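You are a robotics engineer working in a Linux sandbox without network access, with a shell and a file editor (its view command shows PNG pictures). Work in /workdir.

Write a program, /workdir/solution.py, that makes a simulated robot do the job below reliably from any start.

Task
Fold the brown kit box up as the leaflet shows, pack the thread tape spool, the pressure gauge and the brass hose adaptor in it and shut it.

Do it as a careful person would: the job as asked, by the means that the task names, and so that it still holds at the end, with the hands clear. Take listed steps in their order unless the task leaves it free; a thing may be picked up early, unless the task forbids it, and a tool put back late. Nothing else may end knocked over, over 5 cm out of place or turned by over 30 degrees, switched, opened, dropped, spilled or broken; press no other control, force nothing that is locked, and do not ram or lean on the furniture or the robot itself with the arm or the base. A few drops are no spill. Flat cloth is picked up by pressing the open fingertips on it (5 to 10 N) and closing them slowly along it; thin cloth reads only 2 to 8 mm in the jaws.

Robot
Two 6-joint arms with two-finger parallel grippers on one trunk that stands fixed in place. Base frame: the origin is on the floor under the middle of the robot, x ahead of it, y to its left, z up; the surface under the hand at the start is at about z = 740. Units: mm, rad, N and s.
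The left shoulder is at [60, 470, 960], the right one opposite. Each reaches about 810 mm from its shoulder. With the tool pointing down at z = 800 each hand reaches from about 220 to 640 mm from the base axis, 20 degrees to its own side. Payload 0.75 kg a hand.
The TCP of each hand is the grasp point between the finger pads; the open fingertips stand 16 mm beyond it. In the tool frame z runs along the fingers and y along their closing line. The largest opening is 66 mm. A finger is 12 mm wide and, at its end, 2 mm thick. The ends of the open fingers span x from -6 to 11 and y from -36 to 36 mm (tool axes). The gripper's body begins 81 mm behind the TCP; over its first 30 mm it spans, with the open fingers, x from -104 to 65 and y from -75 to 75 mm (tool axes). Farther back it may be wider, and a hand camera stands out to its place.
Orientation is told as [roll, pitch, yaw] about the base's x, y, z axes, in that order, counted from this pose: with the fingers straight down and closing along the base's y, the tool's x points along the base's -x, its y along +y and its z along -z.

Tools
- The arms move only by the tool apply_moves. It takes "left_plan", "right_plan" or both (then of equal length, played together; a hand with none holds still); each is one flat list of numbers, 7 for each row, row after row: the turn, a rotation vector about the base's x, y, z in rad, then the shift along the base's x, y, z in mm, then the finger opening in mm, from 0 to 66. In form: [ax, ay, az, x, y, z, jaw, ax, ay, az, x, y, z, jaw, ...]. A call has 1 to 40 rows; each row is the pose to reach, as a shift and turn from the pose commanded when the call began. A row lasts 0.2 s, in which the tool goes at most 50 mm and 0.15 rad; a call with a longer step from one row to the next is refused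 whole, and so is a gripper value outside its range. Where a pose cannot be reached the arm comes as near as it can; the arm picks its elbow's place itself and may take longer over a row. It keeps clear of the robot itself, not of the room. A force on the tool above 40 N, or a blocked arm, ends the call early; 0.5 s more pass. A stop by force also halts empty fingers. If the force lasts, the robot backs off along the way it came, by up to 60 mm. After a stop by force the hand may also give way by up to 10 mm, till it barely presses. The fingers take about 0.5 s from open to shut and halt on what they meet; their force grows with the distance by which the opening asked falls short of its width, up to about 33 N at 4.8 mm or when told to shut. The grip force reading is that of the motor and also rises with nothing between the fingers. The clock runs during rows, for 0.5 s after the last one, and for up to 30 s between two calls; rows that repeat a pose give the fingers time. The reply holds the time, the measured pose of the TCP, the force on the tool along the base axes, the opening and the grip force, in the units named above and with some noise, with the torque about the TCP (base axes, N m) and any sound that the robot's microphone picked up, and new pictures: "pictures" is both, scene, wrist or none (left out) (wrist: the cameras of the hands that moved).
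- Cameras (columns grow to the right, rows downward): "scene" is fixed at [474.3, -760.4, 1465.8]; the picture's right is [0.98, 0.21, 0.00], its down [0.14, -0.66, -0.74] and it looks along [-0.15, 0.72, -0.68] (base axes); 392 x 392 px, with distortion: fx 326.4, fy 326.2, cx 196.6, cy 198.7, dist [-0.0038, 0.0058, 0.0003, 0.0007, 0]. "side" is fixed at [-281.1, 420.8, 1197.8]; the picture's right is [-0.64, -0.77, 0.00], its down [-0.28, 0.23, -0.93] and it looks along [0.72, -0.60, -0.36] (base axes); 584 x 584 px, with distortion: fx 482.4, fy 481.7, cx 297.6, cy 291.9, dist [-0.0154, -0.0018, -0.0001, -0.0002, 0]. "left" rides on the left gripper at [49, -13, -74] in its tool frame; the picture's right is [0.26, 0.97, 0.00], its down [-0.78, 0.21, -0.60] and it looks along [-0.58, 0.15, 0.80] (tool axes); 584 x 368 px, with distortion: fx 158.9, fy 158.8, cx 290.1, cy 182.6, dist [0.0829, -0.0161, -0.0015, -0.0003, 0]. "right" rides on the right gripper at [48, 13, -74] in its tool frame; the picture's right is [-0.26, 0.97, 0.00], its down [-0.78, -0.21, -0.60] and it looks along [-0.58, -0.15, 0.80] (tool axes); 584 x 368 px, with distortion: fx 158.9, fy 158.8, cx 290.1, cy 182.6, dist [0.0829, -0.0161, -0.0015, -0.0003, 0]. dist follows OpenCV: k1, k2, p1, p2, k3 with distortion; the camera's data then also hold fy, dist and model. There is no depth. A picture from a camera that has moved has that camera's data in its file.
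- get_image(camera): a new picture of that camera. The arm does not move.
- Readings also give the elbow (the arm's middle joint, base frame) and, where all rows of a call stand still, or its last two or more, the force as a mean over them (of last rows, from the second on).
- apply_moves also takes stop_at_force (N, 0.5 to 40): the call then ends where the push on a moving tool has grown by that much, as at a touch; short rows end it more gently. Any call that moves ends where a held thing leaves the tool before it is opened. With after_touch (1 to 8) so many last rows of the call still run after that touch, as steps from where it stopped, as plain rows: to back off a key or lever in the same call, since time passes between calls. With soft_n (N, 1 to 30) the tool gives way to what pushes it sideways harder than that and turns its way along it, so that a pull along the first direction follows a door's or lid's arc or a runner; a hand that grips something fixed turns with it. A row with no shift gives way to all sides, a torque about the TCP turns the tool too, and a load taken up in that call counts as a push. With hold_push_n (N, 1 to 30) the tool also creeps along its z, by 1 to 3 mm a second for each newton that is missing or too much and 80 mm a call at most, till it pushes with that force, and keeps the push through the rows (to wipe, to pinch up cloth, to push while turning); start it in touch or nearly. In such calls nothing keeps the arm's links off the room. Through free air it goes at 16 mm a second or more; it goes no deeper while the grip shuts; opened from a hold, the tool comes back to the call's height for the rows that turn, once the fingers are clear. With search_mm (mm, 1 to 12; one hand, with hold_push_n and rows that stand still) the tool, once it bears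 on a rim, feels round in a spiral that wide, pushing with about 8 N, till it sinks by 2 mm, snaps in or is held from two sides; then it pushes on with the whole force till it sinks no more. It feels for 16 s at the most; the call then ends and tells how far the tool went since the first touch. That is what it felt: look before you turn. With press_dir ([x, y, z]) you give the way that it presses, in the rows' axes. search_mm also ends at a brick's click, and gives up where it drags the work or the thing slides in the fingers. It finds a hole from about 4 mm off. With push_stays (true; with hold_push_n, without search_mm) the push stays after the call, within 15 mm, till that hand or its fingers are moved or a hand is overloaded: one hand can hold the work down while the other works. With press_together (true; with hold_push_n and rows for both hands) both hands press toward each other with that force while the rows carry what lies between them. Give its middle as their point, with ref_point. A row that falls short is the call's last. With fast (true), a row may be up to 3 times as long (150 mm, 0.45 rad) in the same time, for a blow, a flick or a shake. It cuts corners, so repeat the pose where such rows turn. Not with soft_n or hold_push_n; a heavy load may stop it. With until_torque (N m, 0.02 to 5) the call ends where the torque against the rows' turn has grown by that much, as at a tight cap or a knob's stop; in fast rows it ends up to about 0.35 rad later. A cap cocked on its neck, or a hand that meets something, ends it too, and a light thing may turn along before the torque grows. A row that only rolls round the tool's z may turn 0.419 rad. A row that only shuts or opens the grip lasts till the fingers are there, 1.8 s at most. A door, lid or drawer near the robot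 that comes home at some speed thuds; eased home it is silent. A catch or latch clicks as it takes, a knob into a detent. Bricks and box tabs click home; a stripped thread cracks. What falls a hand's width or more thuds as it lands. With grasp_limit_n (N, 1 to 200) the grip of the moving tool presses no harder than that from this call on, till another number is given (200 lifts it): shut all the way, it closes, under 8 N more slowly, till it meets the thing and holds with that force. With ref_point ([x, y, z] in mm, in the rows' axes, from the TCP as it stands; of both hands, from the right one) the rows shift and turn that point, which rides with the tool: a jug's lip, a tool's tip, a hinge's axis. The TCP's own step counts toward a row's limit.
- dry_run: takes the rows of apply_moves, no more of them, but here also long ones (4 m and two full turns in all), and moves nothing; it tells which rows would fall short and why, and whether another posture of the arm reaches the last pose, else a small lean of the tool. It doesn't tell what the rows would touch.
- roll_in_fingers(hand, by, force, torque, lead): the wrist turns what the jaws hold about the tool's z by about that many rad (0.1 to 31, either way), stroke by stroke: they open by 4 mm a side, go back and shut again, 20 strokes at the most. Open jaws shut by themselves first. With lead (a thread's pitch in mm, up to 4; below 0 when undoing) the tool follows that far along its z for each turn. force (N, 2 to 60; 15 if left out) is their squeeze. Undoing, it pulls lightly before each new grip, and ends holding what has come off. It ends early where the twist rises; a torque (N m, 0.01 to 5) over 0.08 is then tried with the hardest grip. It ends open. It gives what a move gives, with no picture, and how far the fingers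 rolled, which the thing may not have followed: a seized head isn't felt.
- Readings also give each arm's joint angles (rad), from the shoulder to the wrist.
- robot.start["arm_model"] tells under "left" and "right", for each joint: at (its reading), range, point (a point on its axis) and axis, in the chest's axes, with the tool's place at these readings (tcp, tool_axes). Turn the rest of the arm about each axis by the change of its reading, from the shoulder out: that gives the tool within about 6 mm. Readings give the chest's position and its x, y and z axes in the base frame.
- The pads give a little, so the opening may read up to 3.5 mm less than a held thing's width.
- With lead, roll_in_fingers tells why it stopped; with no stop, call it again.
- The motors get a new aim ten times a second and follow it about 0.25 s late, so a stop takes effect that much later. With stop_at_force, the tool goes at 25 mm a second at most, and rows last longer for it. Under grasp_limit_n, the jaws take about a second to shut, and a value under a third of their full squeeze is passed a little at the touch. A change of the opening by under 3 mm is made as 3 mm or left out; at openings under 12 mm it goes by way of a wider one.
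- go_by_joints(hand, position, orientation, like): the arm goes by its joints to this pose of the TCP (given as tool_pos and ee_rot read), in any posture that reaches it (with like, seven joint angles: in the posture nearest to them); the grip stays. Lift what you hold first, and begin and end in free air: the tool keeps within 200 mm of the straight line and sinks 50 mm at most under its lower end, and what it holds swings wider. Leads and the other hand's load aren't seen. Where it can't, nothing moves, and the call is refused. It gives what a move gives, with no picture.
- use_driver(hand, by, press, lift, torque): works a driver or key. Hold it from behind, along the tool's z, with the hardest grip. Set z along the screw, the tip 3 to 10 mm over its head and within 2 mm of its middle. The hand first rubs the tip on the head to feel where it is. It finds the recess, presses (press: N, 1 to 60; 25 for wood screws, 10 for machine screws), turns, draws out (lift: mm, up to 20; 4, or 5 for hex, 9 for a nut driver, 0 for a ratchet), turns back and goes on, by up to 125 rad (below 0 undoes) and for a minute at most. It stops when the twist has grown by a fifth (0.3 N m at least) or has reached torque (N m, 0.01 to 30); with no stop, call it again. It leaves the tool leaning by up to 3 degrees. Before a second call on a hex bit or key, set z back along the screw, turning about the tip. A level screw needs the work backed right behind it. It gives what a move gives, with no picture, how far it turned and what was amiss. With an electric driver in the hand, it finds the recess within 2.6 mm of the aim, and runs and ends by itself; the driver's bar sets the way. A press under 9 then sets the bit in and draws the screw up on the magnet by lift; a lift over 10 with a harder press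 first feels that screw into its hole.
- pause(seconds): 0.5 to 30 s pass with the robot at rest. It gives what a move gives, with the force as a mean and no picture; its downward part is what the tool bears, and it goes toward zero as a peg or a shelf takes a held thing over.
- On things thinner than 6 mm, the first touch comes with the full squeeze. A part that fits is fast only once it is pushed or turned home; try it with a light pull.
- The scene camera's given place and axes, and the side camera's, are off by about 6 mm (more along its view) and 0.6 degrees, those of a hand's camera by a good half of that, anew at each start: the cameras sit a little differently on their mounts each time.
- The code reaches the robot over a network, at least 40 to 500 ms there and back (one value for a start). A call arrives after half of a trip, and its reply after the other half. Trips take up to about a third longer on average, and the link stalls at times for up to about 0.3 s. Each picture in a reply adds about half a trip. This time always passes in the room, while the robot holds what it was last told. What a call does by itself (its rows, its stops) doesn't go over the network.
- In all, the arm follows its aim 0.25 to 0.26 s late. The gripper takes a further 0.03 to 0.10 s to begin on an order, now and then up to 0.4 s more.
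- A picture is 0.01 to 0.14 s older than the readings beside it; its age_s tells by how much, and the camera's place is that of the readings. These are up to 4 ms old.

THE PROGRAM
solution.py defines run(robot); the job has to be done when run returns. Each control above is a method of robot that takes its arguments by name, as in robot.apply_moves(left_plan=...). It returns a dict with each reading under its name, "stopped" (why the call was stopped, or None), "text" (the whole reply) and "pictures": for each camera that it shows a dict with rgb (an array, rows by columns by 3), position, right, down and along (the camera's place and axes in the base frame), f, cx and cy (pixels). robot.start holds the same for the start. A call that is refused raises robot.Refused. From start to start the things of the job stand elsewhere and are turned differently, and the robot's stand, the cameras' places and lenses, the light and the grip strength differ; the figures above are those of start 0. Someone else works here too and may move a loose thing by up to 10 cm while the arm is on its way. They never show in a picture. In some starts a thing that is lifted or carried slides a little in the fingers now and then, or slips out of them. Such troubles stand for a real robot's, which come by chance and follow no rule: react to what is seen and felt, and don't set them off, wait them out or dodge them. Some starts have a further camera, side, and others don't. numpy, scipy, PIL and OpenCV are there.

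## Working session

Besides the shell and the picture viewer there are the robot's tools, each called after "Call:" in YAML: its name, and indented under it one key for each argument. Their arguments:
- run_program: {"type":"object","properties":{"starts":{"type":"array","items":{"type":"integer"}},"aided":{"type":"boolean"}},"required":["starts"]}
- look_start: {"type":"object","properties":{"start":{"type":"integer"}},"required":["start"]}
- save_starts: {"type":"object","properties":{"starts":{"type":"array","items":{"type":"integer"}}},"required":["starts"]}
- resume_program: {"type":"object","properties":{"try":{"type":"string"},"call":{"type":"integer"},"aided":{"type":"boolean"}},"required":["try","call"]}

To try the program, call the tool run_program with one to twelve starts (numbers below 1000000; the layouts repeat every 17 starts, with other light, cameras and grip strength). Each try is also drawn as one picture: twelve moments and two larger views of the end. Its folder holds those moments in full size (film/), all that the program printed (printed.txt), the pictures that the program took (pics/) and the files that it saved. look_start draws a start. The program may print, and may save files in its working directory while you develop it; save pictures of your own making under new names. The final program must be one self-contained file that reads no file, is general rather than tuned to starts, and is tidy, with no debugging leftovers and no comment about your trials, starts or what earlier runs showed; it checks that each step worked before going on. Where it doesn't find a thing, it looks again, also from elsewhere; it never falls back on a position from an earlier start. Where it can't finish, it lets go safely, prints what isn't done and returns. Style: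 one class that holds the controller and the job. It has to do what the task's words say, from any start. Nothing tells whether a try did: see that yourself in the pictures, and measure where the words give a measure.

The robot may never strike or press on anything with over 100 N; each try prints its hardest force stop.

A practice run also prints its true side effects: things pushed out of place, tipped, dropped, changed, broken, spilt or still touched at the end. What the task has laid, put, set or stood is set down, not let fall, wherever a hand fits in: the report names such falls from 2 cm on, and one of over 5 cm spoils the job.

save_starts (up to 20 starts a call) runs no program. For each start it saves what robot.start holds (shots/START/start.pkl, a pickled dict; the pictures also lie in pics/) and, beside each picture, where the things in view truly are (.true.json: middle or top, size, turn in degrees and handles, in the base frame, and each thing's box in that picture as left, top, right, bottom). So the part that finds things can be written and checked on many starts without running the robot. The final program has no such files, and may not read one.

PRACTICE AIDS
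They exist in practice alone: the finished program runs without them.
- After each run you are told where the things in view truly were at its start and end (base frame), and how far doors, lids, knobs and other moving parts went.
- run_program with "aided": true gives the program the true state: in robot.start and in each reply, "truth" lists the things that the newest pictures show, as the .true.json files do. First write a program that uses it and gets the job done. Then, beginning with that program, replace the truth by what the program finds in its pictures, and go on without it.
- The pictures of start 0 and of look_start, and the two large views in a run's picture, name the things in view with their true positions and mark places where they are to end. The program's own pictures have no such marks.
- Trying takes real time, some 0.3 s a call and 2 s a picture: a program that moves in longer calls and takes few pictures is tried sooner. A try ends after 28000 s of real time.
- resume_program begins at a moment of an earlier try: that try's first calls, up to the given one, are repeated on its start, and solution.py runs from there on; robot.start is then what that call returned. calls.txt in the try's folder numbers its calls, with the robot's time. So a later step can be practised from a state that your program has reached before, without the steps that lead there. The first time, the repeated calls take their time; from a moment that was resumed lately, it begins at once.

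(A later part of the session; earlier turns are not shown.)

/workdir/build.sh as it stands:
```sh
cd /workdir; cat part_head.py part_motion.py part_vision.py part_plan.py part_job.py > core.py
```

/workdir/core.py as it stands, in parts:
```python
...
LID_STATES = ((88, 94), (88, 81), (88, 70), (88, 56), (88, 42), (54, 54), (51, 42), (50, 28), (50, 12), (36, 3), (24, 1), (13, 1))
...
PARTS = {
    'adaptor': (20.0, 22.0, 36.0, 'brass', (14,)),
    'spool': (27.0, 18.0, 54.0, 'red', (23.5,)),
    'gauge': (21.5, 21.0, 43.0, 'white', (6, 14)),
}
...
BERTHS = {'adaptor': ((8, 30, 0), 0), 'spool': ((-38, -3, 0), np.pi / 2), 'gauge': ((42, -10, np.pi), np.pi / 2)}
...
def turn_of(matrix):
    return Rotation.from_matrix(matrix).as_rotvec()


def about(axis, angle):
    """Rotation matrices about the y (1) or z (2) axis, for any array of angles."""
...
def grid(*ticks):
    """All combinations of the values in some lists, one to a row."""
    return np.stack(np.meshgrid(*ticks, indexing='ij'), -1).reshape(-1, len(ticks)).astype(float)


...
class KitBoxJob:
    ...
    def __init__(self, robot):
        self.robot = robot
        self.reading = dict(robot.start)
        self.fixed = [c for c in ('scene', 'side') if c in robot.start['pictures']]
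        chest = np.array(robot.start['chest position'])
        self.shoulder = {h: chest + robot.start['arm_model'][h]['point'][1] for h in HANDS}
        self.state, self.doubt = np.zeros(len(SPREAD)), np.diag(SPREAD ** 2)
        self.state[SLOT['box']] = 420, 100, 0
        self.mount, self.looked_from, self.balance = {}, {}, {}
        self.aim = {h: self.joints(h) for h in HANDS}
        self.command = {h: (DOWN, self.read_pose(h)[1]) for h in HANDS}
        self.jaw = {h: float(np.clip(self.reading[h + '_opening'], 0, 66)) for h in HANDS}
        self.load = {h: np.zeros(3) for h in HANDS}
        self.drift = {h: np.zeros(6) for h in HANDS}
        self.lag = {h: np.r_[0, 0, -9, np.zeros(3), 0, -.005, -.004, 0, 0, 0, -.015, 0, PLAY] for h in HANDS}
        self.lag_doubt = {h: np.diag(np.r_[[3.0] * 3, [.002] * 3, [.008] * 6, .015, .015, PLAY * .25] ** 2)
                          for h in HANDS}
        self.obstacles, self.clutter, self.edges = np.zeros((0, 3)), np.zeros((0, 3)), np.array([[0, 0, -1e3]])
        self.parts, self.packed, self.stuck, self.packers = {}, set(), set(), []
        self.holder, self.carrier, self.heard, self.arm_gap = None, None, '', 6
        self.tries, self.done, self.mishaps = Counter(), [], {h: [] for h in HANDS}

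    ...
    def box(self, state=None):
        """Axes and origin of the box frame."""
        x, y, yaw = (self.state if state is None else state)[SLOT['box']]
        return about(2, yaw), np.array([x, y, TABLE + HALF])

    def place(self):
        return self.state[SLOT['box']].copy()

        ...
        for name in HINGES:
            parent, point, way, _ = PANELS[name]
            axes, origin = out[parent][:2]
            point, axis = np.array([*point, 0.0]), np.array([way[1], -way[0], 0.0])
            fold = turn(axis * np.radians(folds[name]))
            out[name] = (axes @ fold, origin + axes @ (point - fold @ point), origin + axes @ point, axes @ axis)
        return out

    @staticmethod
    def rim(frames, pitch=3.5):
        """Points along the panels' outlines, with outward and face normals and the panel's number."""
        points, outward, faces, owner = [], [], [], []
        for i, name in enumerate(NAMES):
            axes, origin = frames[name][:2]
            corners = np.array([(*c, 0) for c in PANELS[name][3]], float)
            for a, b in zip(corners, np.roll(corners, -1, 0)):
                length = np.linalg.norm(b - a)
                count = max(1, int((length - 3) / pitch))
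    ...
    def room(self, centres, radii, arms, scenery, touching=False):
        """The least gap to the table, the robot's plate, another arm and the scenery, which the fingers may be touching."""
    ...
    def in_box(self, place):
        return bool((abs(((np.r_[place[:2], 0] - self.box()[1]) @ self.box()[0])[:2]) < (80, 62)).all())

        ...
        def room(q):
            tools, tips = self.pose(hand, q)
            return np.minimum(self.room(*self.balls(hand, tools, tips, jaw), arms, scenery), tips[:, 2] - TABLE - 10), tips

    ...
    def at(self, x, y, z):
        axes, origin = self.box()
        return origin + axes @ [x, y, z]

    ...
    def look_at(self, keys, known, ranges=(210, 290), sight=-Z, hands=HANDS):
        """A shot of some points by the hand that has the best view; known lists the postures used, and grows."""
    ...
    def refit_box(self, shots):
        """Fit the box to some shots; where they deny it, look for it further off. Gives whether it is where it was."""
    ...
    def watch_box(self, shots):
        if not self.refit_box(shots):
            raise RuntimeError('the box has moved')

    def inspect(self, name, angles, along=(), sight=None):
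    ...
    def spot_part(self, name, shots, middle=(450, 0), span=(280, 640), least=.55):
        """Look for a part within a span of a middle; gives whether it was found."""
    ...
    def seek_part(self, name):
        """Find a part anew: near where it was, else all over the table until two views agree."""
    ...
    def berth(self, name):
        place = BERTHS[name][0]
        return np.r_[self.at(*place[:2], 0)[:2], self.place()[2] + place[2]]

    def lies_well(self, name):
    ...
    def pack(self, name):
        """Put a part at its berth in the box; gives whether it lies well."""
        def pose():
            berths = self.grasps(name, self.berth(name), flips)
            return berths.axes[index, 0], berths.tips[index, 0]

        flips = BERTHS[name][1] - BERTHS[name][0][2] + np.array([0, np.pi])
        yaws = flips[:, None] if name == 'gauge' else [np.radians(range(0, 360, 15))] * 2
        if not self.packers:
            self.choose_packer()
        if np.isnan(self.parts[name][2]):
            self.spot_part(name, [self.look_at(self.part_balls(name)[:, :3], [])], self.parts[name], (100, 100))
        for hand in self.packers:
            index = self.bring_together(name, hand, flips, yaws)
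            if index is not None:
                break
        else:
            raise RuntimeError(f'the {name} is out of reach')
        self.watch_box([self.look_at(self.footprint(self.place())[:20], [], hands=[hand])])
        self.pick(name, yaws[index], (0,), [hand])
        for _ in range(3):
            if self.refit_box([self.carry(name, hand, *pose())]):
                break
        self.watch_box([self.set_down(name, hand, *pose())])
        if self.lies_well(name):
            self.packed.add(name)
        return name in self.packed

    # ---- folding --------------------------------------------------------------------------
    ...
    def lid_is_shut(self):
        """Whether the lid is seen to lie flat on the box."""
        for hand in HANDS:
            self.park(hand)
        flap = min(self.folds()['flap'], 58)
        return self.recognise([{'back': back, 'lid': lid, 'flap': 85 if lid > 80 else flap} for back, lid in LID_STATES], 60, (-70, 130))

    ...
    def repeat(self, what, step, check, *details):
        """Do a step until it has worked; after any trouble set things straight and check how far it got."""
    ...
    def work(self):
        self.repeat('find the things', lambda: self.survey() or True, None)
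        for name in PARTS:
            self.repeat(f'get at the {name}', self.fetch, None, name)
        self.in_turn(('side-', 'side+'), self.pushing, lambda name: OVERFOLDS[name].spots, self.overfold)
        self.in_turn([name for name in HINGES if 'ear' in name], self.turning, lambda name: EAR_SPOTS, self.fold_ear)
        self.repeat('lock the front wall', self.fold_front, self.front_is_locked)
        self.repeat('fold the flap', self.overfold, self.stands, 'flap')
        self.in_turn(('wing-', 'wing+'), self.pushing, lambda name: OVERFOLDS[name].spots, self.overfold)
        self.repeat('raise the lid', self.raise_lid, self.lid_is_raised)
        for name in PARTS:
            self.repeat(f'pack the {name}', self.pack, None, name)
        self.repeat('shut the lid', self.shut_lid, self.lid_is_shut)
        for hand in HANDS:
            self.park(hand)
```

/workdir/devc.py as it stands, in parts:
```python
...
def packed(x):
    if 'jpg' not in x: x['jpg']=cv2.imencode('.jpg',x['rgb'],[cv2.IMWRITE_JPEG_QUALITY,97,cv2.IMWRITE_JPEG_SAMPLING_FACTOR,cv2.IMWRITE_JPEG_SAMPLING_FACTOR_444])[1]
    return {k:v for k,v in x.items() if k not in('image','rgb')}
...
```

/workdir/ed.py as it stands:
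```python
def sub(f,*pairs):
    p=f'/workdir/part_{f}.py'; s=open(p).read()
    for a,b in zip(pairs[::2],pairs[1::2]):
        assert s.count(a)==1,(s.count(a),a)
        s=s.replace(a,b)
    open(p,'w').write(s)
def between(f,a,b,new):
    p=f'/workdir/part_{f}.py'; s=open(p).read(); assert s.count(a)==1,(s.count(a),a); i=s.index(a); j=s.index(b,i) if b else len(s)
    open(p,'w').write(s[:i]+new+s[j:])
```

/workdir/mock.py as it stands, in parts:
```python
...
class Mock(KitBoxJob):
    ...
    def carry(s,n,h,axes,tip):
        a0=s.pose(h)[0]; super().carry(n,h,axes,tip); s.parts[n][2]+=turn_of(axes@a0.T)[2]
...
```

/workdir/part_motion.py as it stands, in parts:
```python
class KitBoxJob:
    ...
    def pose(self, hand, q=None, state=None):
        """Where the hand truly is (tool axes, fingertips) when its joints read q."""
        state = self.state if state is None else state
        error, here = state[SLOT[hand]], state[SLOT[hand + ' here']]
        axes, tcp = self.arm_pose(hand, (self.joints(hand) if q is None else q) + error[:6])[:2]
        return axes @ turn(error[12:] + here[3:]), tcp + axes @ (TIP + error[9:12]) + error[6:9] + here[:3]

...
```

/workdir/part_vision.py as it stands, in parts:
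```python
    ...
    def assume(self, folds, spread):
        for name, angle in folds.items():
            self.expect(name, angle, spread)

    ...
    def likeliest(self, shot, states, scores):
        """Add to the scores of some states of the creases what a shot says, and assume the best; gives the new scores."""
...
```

```bash
cd /workdir; cat > e11.py <<'E'
from ed import *
sub('job','for back, lid in LID_STATES], 60,','for back, lid in LID_STATES], 100,')
sub('motion','self.parts, self.packed, self.stuck, self.packers = {}, set(), set(), []','self.parts, self.packed, self.stuck, self.packers = {}, {}, set(), []')
sub('job','''        if not self.refit_box(shots):
            raise RuntimeError('the box has moved')
''','''        stayed = self.refit_box(shots)
        self.parts.update({name: self.in_room(place) for name, place in self.packed.items()})
        if not stayed:
            raise RuntimeError('the box has moved')
''')
sub('job','''        place = BERTHS[name][0]
        return np.r_[self.at(*place[:2], 0)[:2], self.place()[2] + place[2]]
''','''        return self.in_room(BERTHS[name][0])
''')
sub('job','''    @staticmethod
    def finger_skin(''','''    def in_room(self, place):
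        """Where a place (x, y, yaw) in the box frame lies in the room."""
        return np.r_[self.at(*place[:2], 0)[:2], self.place()[2] + place[2]]

    def in_frame(self, place):
        return about(2, -self.place()[2]) @ (place - self.place())

    @staticmethod
    def finger_skin(''')
sub('plan','''return bool((abs(((np.r_[place[:2], 0] - self.box()[1]) @ self.box()[0])[:2]) < (80, 62)).all())''','''return bool((abs(self.in_frame(np.nan_to_num(place))[:2]) < (80, 62)).all())''')
sub('job','''        return about(2, -self.place()[2]) @ (place - self.place())
''','''        offset = place - self.place()
        return np.r_[offset[:2] @ self.box()[0][:2, :2], offset[2]]
''')
sub('plan','self.in_frame(np.nan_to_num(place))','self.in_frame(place)')
sub('job','''            self.packed.add(name)
        return name in self.packed
''','''            self.packed[name] = self.in_frame(self.parts[name])
        return name in self.packed

    def check_contents(self):
        """Look into the box once more and pack again what is not in it; gives whether everything was."""
        shot = self.look_at(np.array([self.at(*corner) for corner in grid((-80, 80), (-65, 65), (0, 50))]), [])
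        self.watch_box([shot])
        for name in PARTS:
            if not self.spot_part(name, [shot], self.parts[name], (20, 20)):
                self.seek_part(name)
            if not (abs(self.in_frame(self.parts[name])[:2] - (0, 5)) + PARTS[name][0] < (74, 56)).all():
                self.packed.pop(name, None)
        missing = [name for name in PARTS if name not in self.packed]
        for name in missing:
            self.pack(name)
        return not missing
''')
sub('job','''        self.repeat('shut the lid',''','''        self.repeat('check the contents', self.check_contents, None)
        self.repeat('shut the lid',''')
E
python3 e11.py && sh build.sh; grep -n "packed" core.py | cut -c1-170; cat mk.sh; cat mock.py | head -80
```

```text
296:        self.parts, self.packed, self.stuck, self.packers = {}, {}, set(), []
1004:        ways = [unit(self.parts[name][:2] - places[:, :2]) for name in self.parts if name not in self.packed]
1006:        return 2.5 * behind * (min(self.folds()['wing+'], self.folds()['wing-']) > 80 and not self.packed) + np.zeros(len(places))
1010:        return 0 if name in self.packed else 30 if name in self.stuck else 1
1015:                if name not in self.packed and self.gap(self.part_balls(name)[:, :3], 10, zone) < 0]
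1342:        self.parts.update({name: self.in_room(place) for name, place in self.packed.items()})
1658:        gaps = [np.hypot(*(self.parts[name] - (self.parts[other] if other in self.packed else self.berth(other)))[:2])
1659:                - PARTS[other][0] - PARTS[name][0] + 3 + 3 * (other in self.packed) for other in PARTS if other != name]
1717:            self.packed[name] = self.in_frame(self.parts[name])
1718:        return name in self.packed
1728:                self.packed.pop(name, None)
1729:        missing = [name for name in PARTS if name not in self.packed]
2225:            if name not in self.packed:
cd /workdir; (OMP_NUM_THREADS=1 timeout 570 python3 mock.py "$1" > m1.txt 2>&1 & OMP_NUM_THREADS=1 timeout 570 python3 mock.py "$2" > m2.txt 2>&1; wait; cat m1.txt m2.txt | cut -c1-700)
from core import *
import tools,time,sys,traceback
np.set_printoptions(precision=1,suppress=True,linewidth=200)
N={'spool':'thread tape spool','gauge':'pressure gauge','adaptor':'brass hose adaptor'}
class R:
    Refused=KeyError
    def __init__(s,st): s.start=st
class Mock(KitBoxJob):
    verbose=False; rows=0; held=None
    def note(s,*a):
        a=[round(float(x),2) if isinstance(x,float) else x for x in a]
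        if a[0]=='shift': s.log+=f' >{a[1][0]}({a[3][0]:.0f},{a[3][1]:.0f},{np.degrees(a[3][2]):.0f})'
        if a[0]=='team': s.last=a[1]
        if a[0]=='DONE' and a[1][:4] not in('find','keep','get '): s.log+=f' {a[1].split("the ")[1].replace("front ear","fe").replace("back ear","be")}:{s.last:.1f}'
        if a[0]=='aside': s.log+=f' [{a[1][:2]} {a[2][0]} {a[5][0]:.0f},{a[5][1]:.0f}]'
        if a[0]=='carry': s.log+=f' c{a[1]}/{a[2]:.0f}/{a[3]:.0f}/{a[4]:.0f}'
        if a[0]=='AGAIN': s.log+=' again'
        if s.verbose: print(*a)
    def probe(s,*a): pass
    def keep(s,*a): pass
    def joints(s,h): return s.aim[h] if hasattr(s,'aim') else super().joints(h)
    def play(s,rows,rest=1,**k):
        s.rows+=max(map(len,rows.values()))+rest+2.5
        for h,own in rows.items():
            for q,j,f in own:
                if (q<Q_LOW).any() or (q>Q_HIGH).any(): traceback.print_stack(limit=4); raise RuntimeError(f'cannot reach {q}')
            s.aim[h],s.jaw[h],s.load[h]=own[-1]; s.reading[h+'_opening']=s.jaw[h]
        s.heard+='click'
    def lift(s,h,*a): KitBoxJob.lift(s,h,*a); return True
    def wait(s,t): s.rows+=5*t
    def shot(s,c,r=None): return {'camera':c}
    def fit(s,*a): return 99
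    def refit_box(s,*a): return True
    def measure(s,*a): return True
    def grips(s,*a): return True
    def evidence(s,*a,**k): return 99,0
    def true_folds(s): return {}
    def find_box(s,shots,m,*a): return m,1
    def spot_part(s,n,shots,m,span): s.parts[n]=np.r_[m[:2],s.parts[n][2]]; return True
    def carry(s,n,h,axes,tip):
        a0=s.pose(h)[0]; super().carry(n,h,axes,tip); s.parts[n][2]+=turn_of(axes@a0.T)[2]
    def lid_is_shut(s): return True
    def recover(s): raise KeyboardInterrupt
    def survey(s): pass
def make(k,dy=0):
    st=tools.load(k); T=tools.truth(k); d=Mock(R(st)); d.log=''
    shots=[KitBoxJob.shot(d,c,st) for c in d.fixed]
    b=T['brown kit box']; d.state[SLOT['box']]=*b['centre'][:2],np.radians(b['yaw'])
    for h in HANDS: d.mount[h]=(np.eye(3),np.array([45,-13 if h=='left' else 13,-90.]))
    d.find_leaflet(shots); d.find_table(shots); d.clutter=d.clutter[:0]
    G=grid(np.arange(100,850,10),np.arange(-650,750,10)); G=G[d.inside_table(G)>0]
    d.edges=ConvexHull(np.r_[G,[[800,0],[650,-300],[800,500],[400,650]]+([[330,-500],[700,-500]] if k not in(3,4,6,10,11,13) else [])]).equations
    for n,m in N.items():
        c=T.get(m,{'centre':[480,-330],'yaw':0}); d.parts[n]=np.array([*c['centre'][:2],np.radians(c['yaw']-90)*(n=='gauge')])
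    for h in HANDS: d.park(h)
    return d
if __name__=='__main__':
  for k in eval(sys.argv[1]):
    t=time.time(); d=make(k); d.verbose=len(sys.argv)>2
    try: d.work()
    except (KeyboardInterrupt,RuntimeError) as e: d.log+=f' FAILED {e}'
    print(k,f'{time.time()-t:.0f}s sim {d.rows/5:.0f}s',d.log,flush=True)
```

```bash
cd /workdir; python3 - <<'E'
s=open('mock.py').read()
s=s.replace("""    def carry(s,n,h,axes,tip):
        a0=s.pose(h)[0]; super().carry(n,h,axes,tip); s.parts[n][2]+=turn_of(axes@a0.T)[2]
    def lid_is_shut(s): return True
""","""    def likeliest(s,shot,states,scores): s.assume(states[0],3); return scores
""").replace("def spot_part(s,n,shots,m,span):","def spot_part(s,n,shots,m,span,least=0):")
open('mock.py','w').write(s)
E
sh mk.sh "[3,4,10,0]" "[6,11,13,5]" | sed -E 's/ c[0-9]+\/[-0-9\/]+//g' | cut -c1-520
```

```text
3 45s sim 935s  [ga r 562,-239] [ad r 500,-160] [sp l 641,200] >l(415,117,63) side-:1.3 >l(445,57,78) side+:1.1 fe+:2.7 >l(414,57,33) be+:0.6 fe-:1.0 be-:1.6 [ad r 300,2] front wall:3.6 [ad l 360,400] >r(414,-5,18) flap:4.2 wing+:1.6 >l(507,-5,48) wing-:4.3 >l(414,57,18) lid:4.0 >l(476,150,108) adaptor:0.1 [sp l 441,319] spool:0.2 [ga r 341,-39] [ga l 400,320] gauge:0.1 contents:0.1 >l(507,88,168) lid:0.6
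4 50s sim 929s  [sp r 561,-180] [ga r 483,-100] [ad l 343,640] >l(445,133,25) side-:2.5 >l(507,103,85) side+:1.9 >l(476,134,85) fe+:0.8 >l(383,134,40) be+:0.6 >l(383,103,40) fe-:1.2 >l(445,134,40) be-:1.0 [ga r 642,-260] >l(383,72,40) front wall:4.3 >l(538,10,55) flap:4.2 wing+:0.9 >l(569,72,100) wing-:4.0 >l(445,41,10) lid:4.4 >l(445,103,-65) adaptor:0.2 [sp r 320,61] spool:0.2 [ga r 321,62] gauge:0.4 contents:0.4 >l(445,103,10) lid:1.2
10 59s sim 970s  [ad r 562,-199] [sp l 460,-81] side+:2.8 [sp r 500,-120] [ga l 361,640] >l(403,134,41) side-:1.7 be+:0.7 >l(434,103,71) fe+:1.4 >l(434,103,41) be-:0.8 >l(403,103,41) fe-:1.0 [sp r 661,-299] >l(403,41,26) front wall:4.0 >r(434,10,26) flap:4.3 wing+:1.6 >l(527,-21,41) >l(527,134,116) wing-:2.5 >l(434,41,11) lid:3.8 >l(465,134,101) [ad r 421,-39] [ad l 402,301] adaptor:0.1 [sp r 421,-39] [sp l 401,300] spool:0.2 gauge:0.1 contents:0.1 >l(434,134,176) lid:0.4
0 62s sim 770s  [ga r 581,-360] side+:2.3 >l(376,130,189) side-:1.3 fe-:1.0 be+:1.7 >l(438,192,159) fe+:0.5 be-:1.9 >l(376,99,174) front wall:2.6 flap:5.1 wing-:2.0 >l(500,68,144) wing+:4.5 >l(469,68,39) >l(407,37,9) lid:0.9 >r(407,-56,9) adaptor:0.2 spool:0.2 gauge:0.1 contents:0.1 lid:0.8
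6 39s sim 832s  [ad r 602,-319] [sp r 541,-240] [ga l 563,220] side+:4.3 >l(410,100,53) side-:1.1 be+:1.0 be-:1.9 fe+:2.5 fe-:2.9 >l(410,69,38) front wall:3.9 >r(441,-55,8) flap:3.5 wing+:1.6 >r(503,-55,38) wing-:4.2 >r(379,69,8) lid:1.8 >r(472,-117,-52) adaptor:2.4 spool:0.2 [ga l 340,-0] gauge:0.0 contents:0.0 >r(441,-55,-7) lid:0.4
11 51s sim 847s  [sp l 361,-101] [ga r 582,-239] side+:2.4 [ad r 480,-180] >l(425,85,65) side-:0.9 be-:1.4 fe+:2.0 be+:2.5 >l(425,23,50) fe-:0.8 >l(425,54,35) front wall:3.5 >l(549,-8,50) flap:4.4 wing+:1.2 >l(487,-8,50) wing-:4.2 [sp l 321,641] >r(425,23,5) lid:3.5 >r(425,-70,-70) adaptor:0.7 [sp l 300,41] spool:0.2 gauge:0.1 contents:0.1 >r(425,-70,-10) lid:0.4
13 50s sim 852s  [sp r 601,-300] [ga l 420,-103] >l(392,152,40) side-:2.5 [ad l 360,640] >l(454,67,85) side+:1.0 fe+:1.1 >l(454,98,40) be+:0.7 be-:0.9 [ga r 540,-220] >l(392,67,40) fe-:0.8 front wall:4.2 >r(454,-57,10) flap:3.6 wing+:1.7 >r(516,-57,40) wing-:4.1 >r(361,5,-35) lid:3.0 >r(423,-57,-65) [ad l 298,59] adaptor:2.0 spool:0.6 gauge:0.4 contents:0.4 >r(454,-57,-5) lid:0.3
5 83s sim 786s  [ga r 540,-400] >r(471,10,168) side+:1.0 >l(373,134,198) side-:1.3 fe-:0.6 be+:1.3 >l(404,134,153) fe+:0.5 >l(404,196,153) be-:1.2 >l(373,103,168) front wall:2.6 >l(435,41,168) flap:3.4 wing-:1.6 >l(342,103,243) wing+:1.7 >l(342,41,318) lid:1.1 >l(342,-21,318) adaptor:0.2 spool:0.2 gauge:0.0 contents:0.0 >l(404,-83,348) lid:0.4
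```

```bash
cd /workdir; ls; wc -l part_*.py core.py devc.py; cat solution.py; cat build.sh
```

```text
__pycache__
an.py
an2.py
an3.py
an4.py
box.py
build.sh
cal.pkl
core.py
dev.py
dev2.py
dev3.py
devc.py
dry.py
e1.py
e10.py
e11.py
e2.py
e3.py
e4.py
e5.py
e6.py
e7.py
e8.py
e9.py
ed.py
exp_lid.py
fit0.py
fitfinger.py
geo.py
kin.py
lg.sh
m1.txt
m2.txt
mk.sh
mock.py
mock.txt
mount.py
old1
ov.sh
p1.py
part_head.py
part_job.py
part_motion.py
part_plan.py
part_vision.py
pics
runs
shots
show.py
show2.py
solution.py
start0
t1.py
t10.py
t11.py
t12.py
t13.py
t2.py
t20.py
t21.py
t22.py
t23.py
t24.py
t25.py
t26.py
t3.py
t4.py
t5.py
t6.py
t7.py
t8.py
t9.py
tools.py
top.py
trial.py
v
v1.py
v2.py
   274 part_head.py
  1040 part_job.py
   191 part_motion.py
   370 part_plan.py
   401 part_vision.py
  2276 core.py
    71 devc.py
  4623 total
import sys; sys.path.insert(0,'/workdir')
from devc import *
def run(robot): session(robot, probing=True)
cd /workdir; cat part_head.py part_motion.py part_vision.py part_plan.py part_job.py > core.py
```

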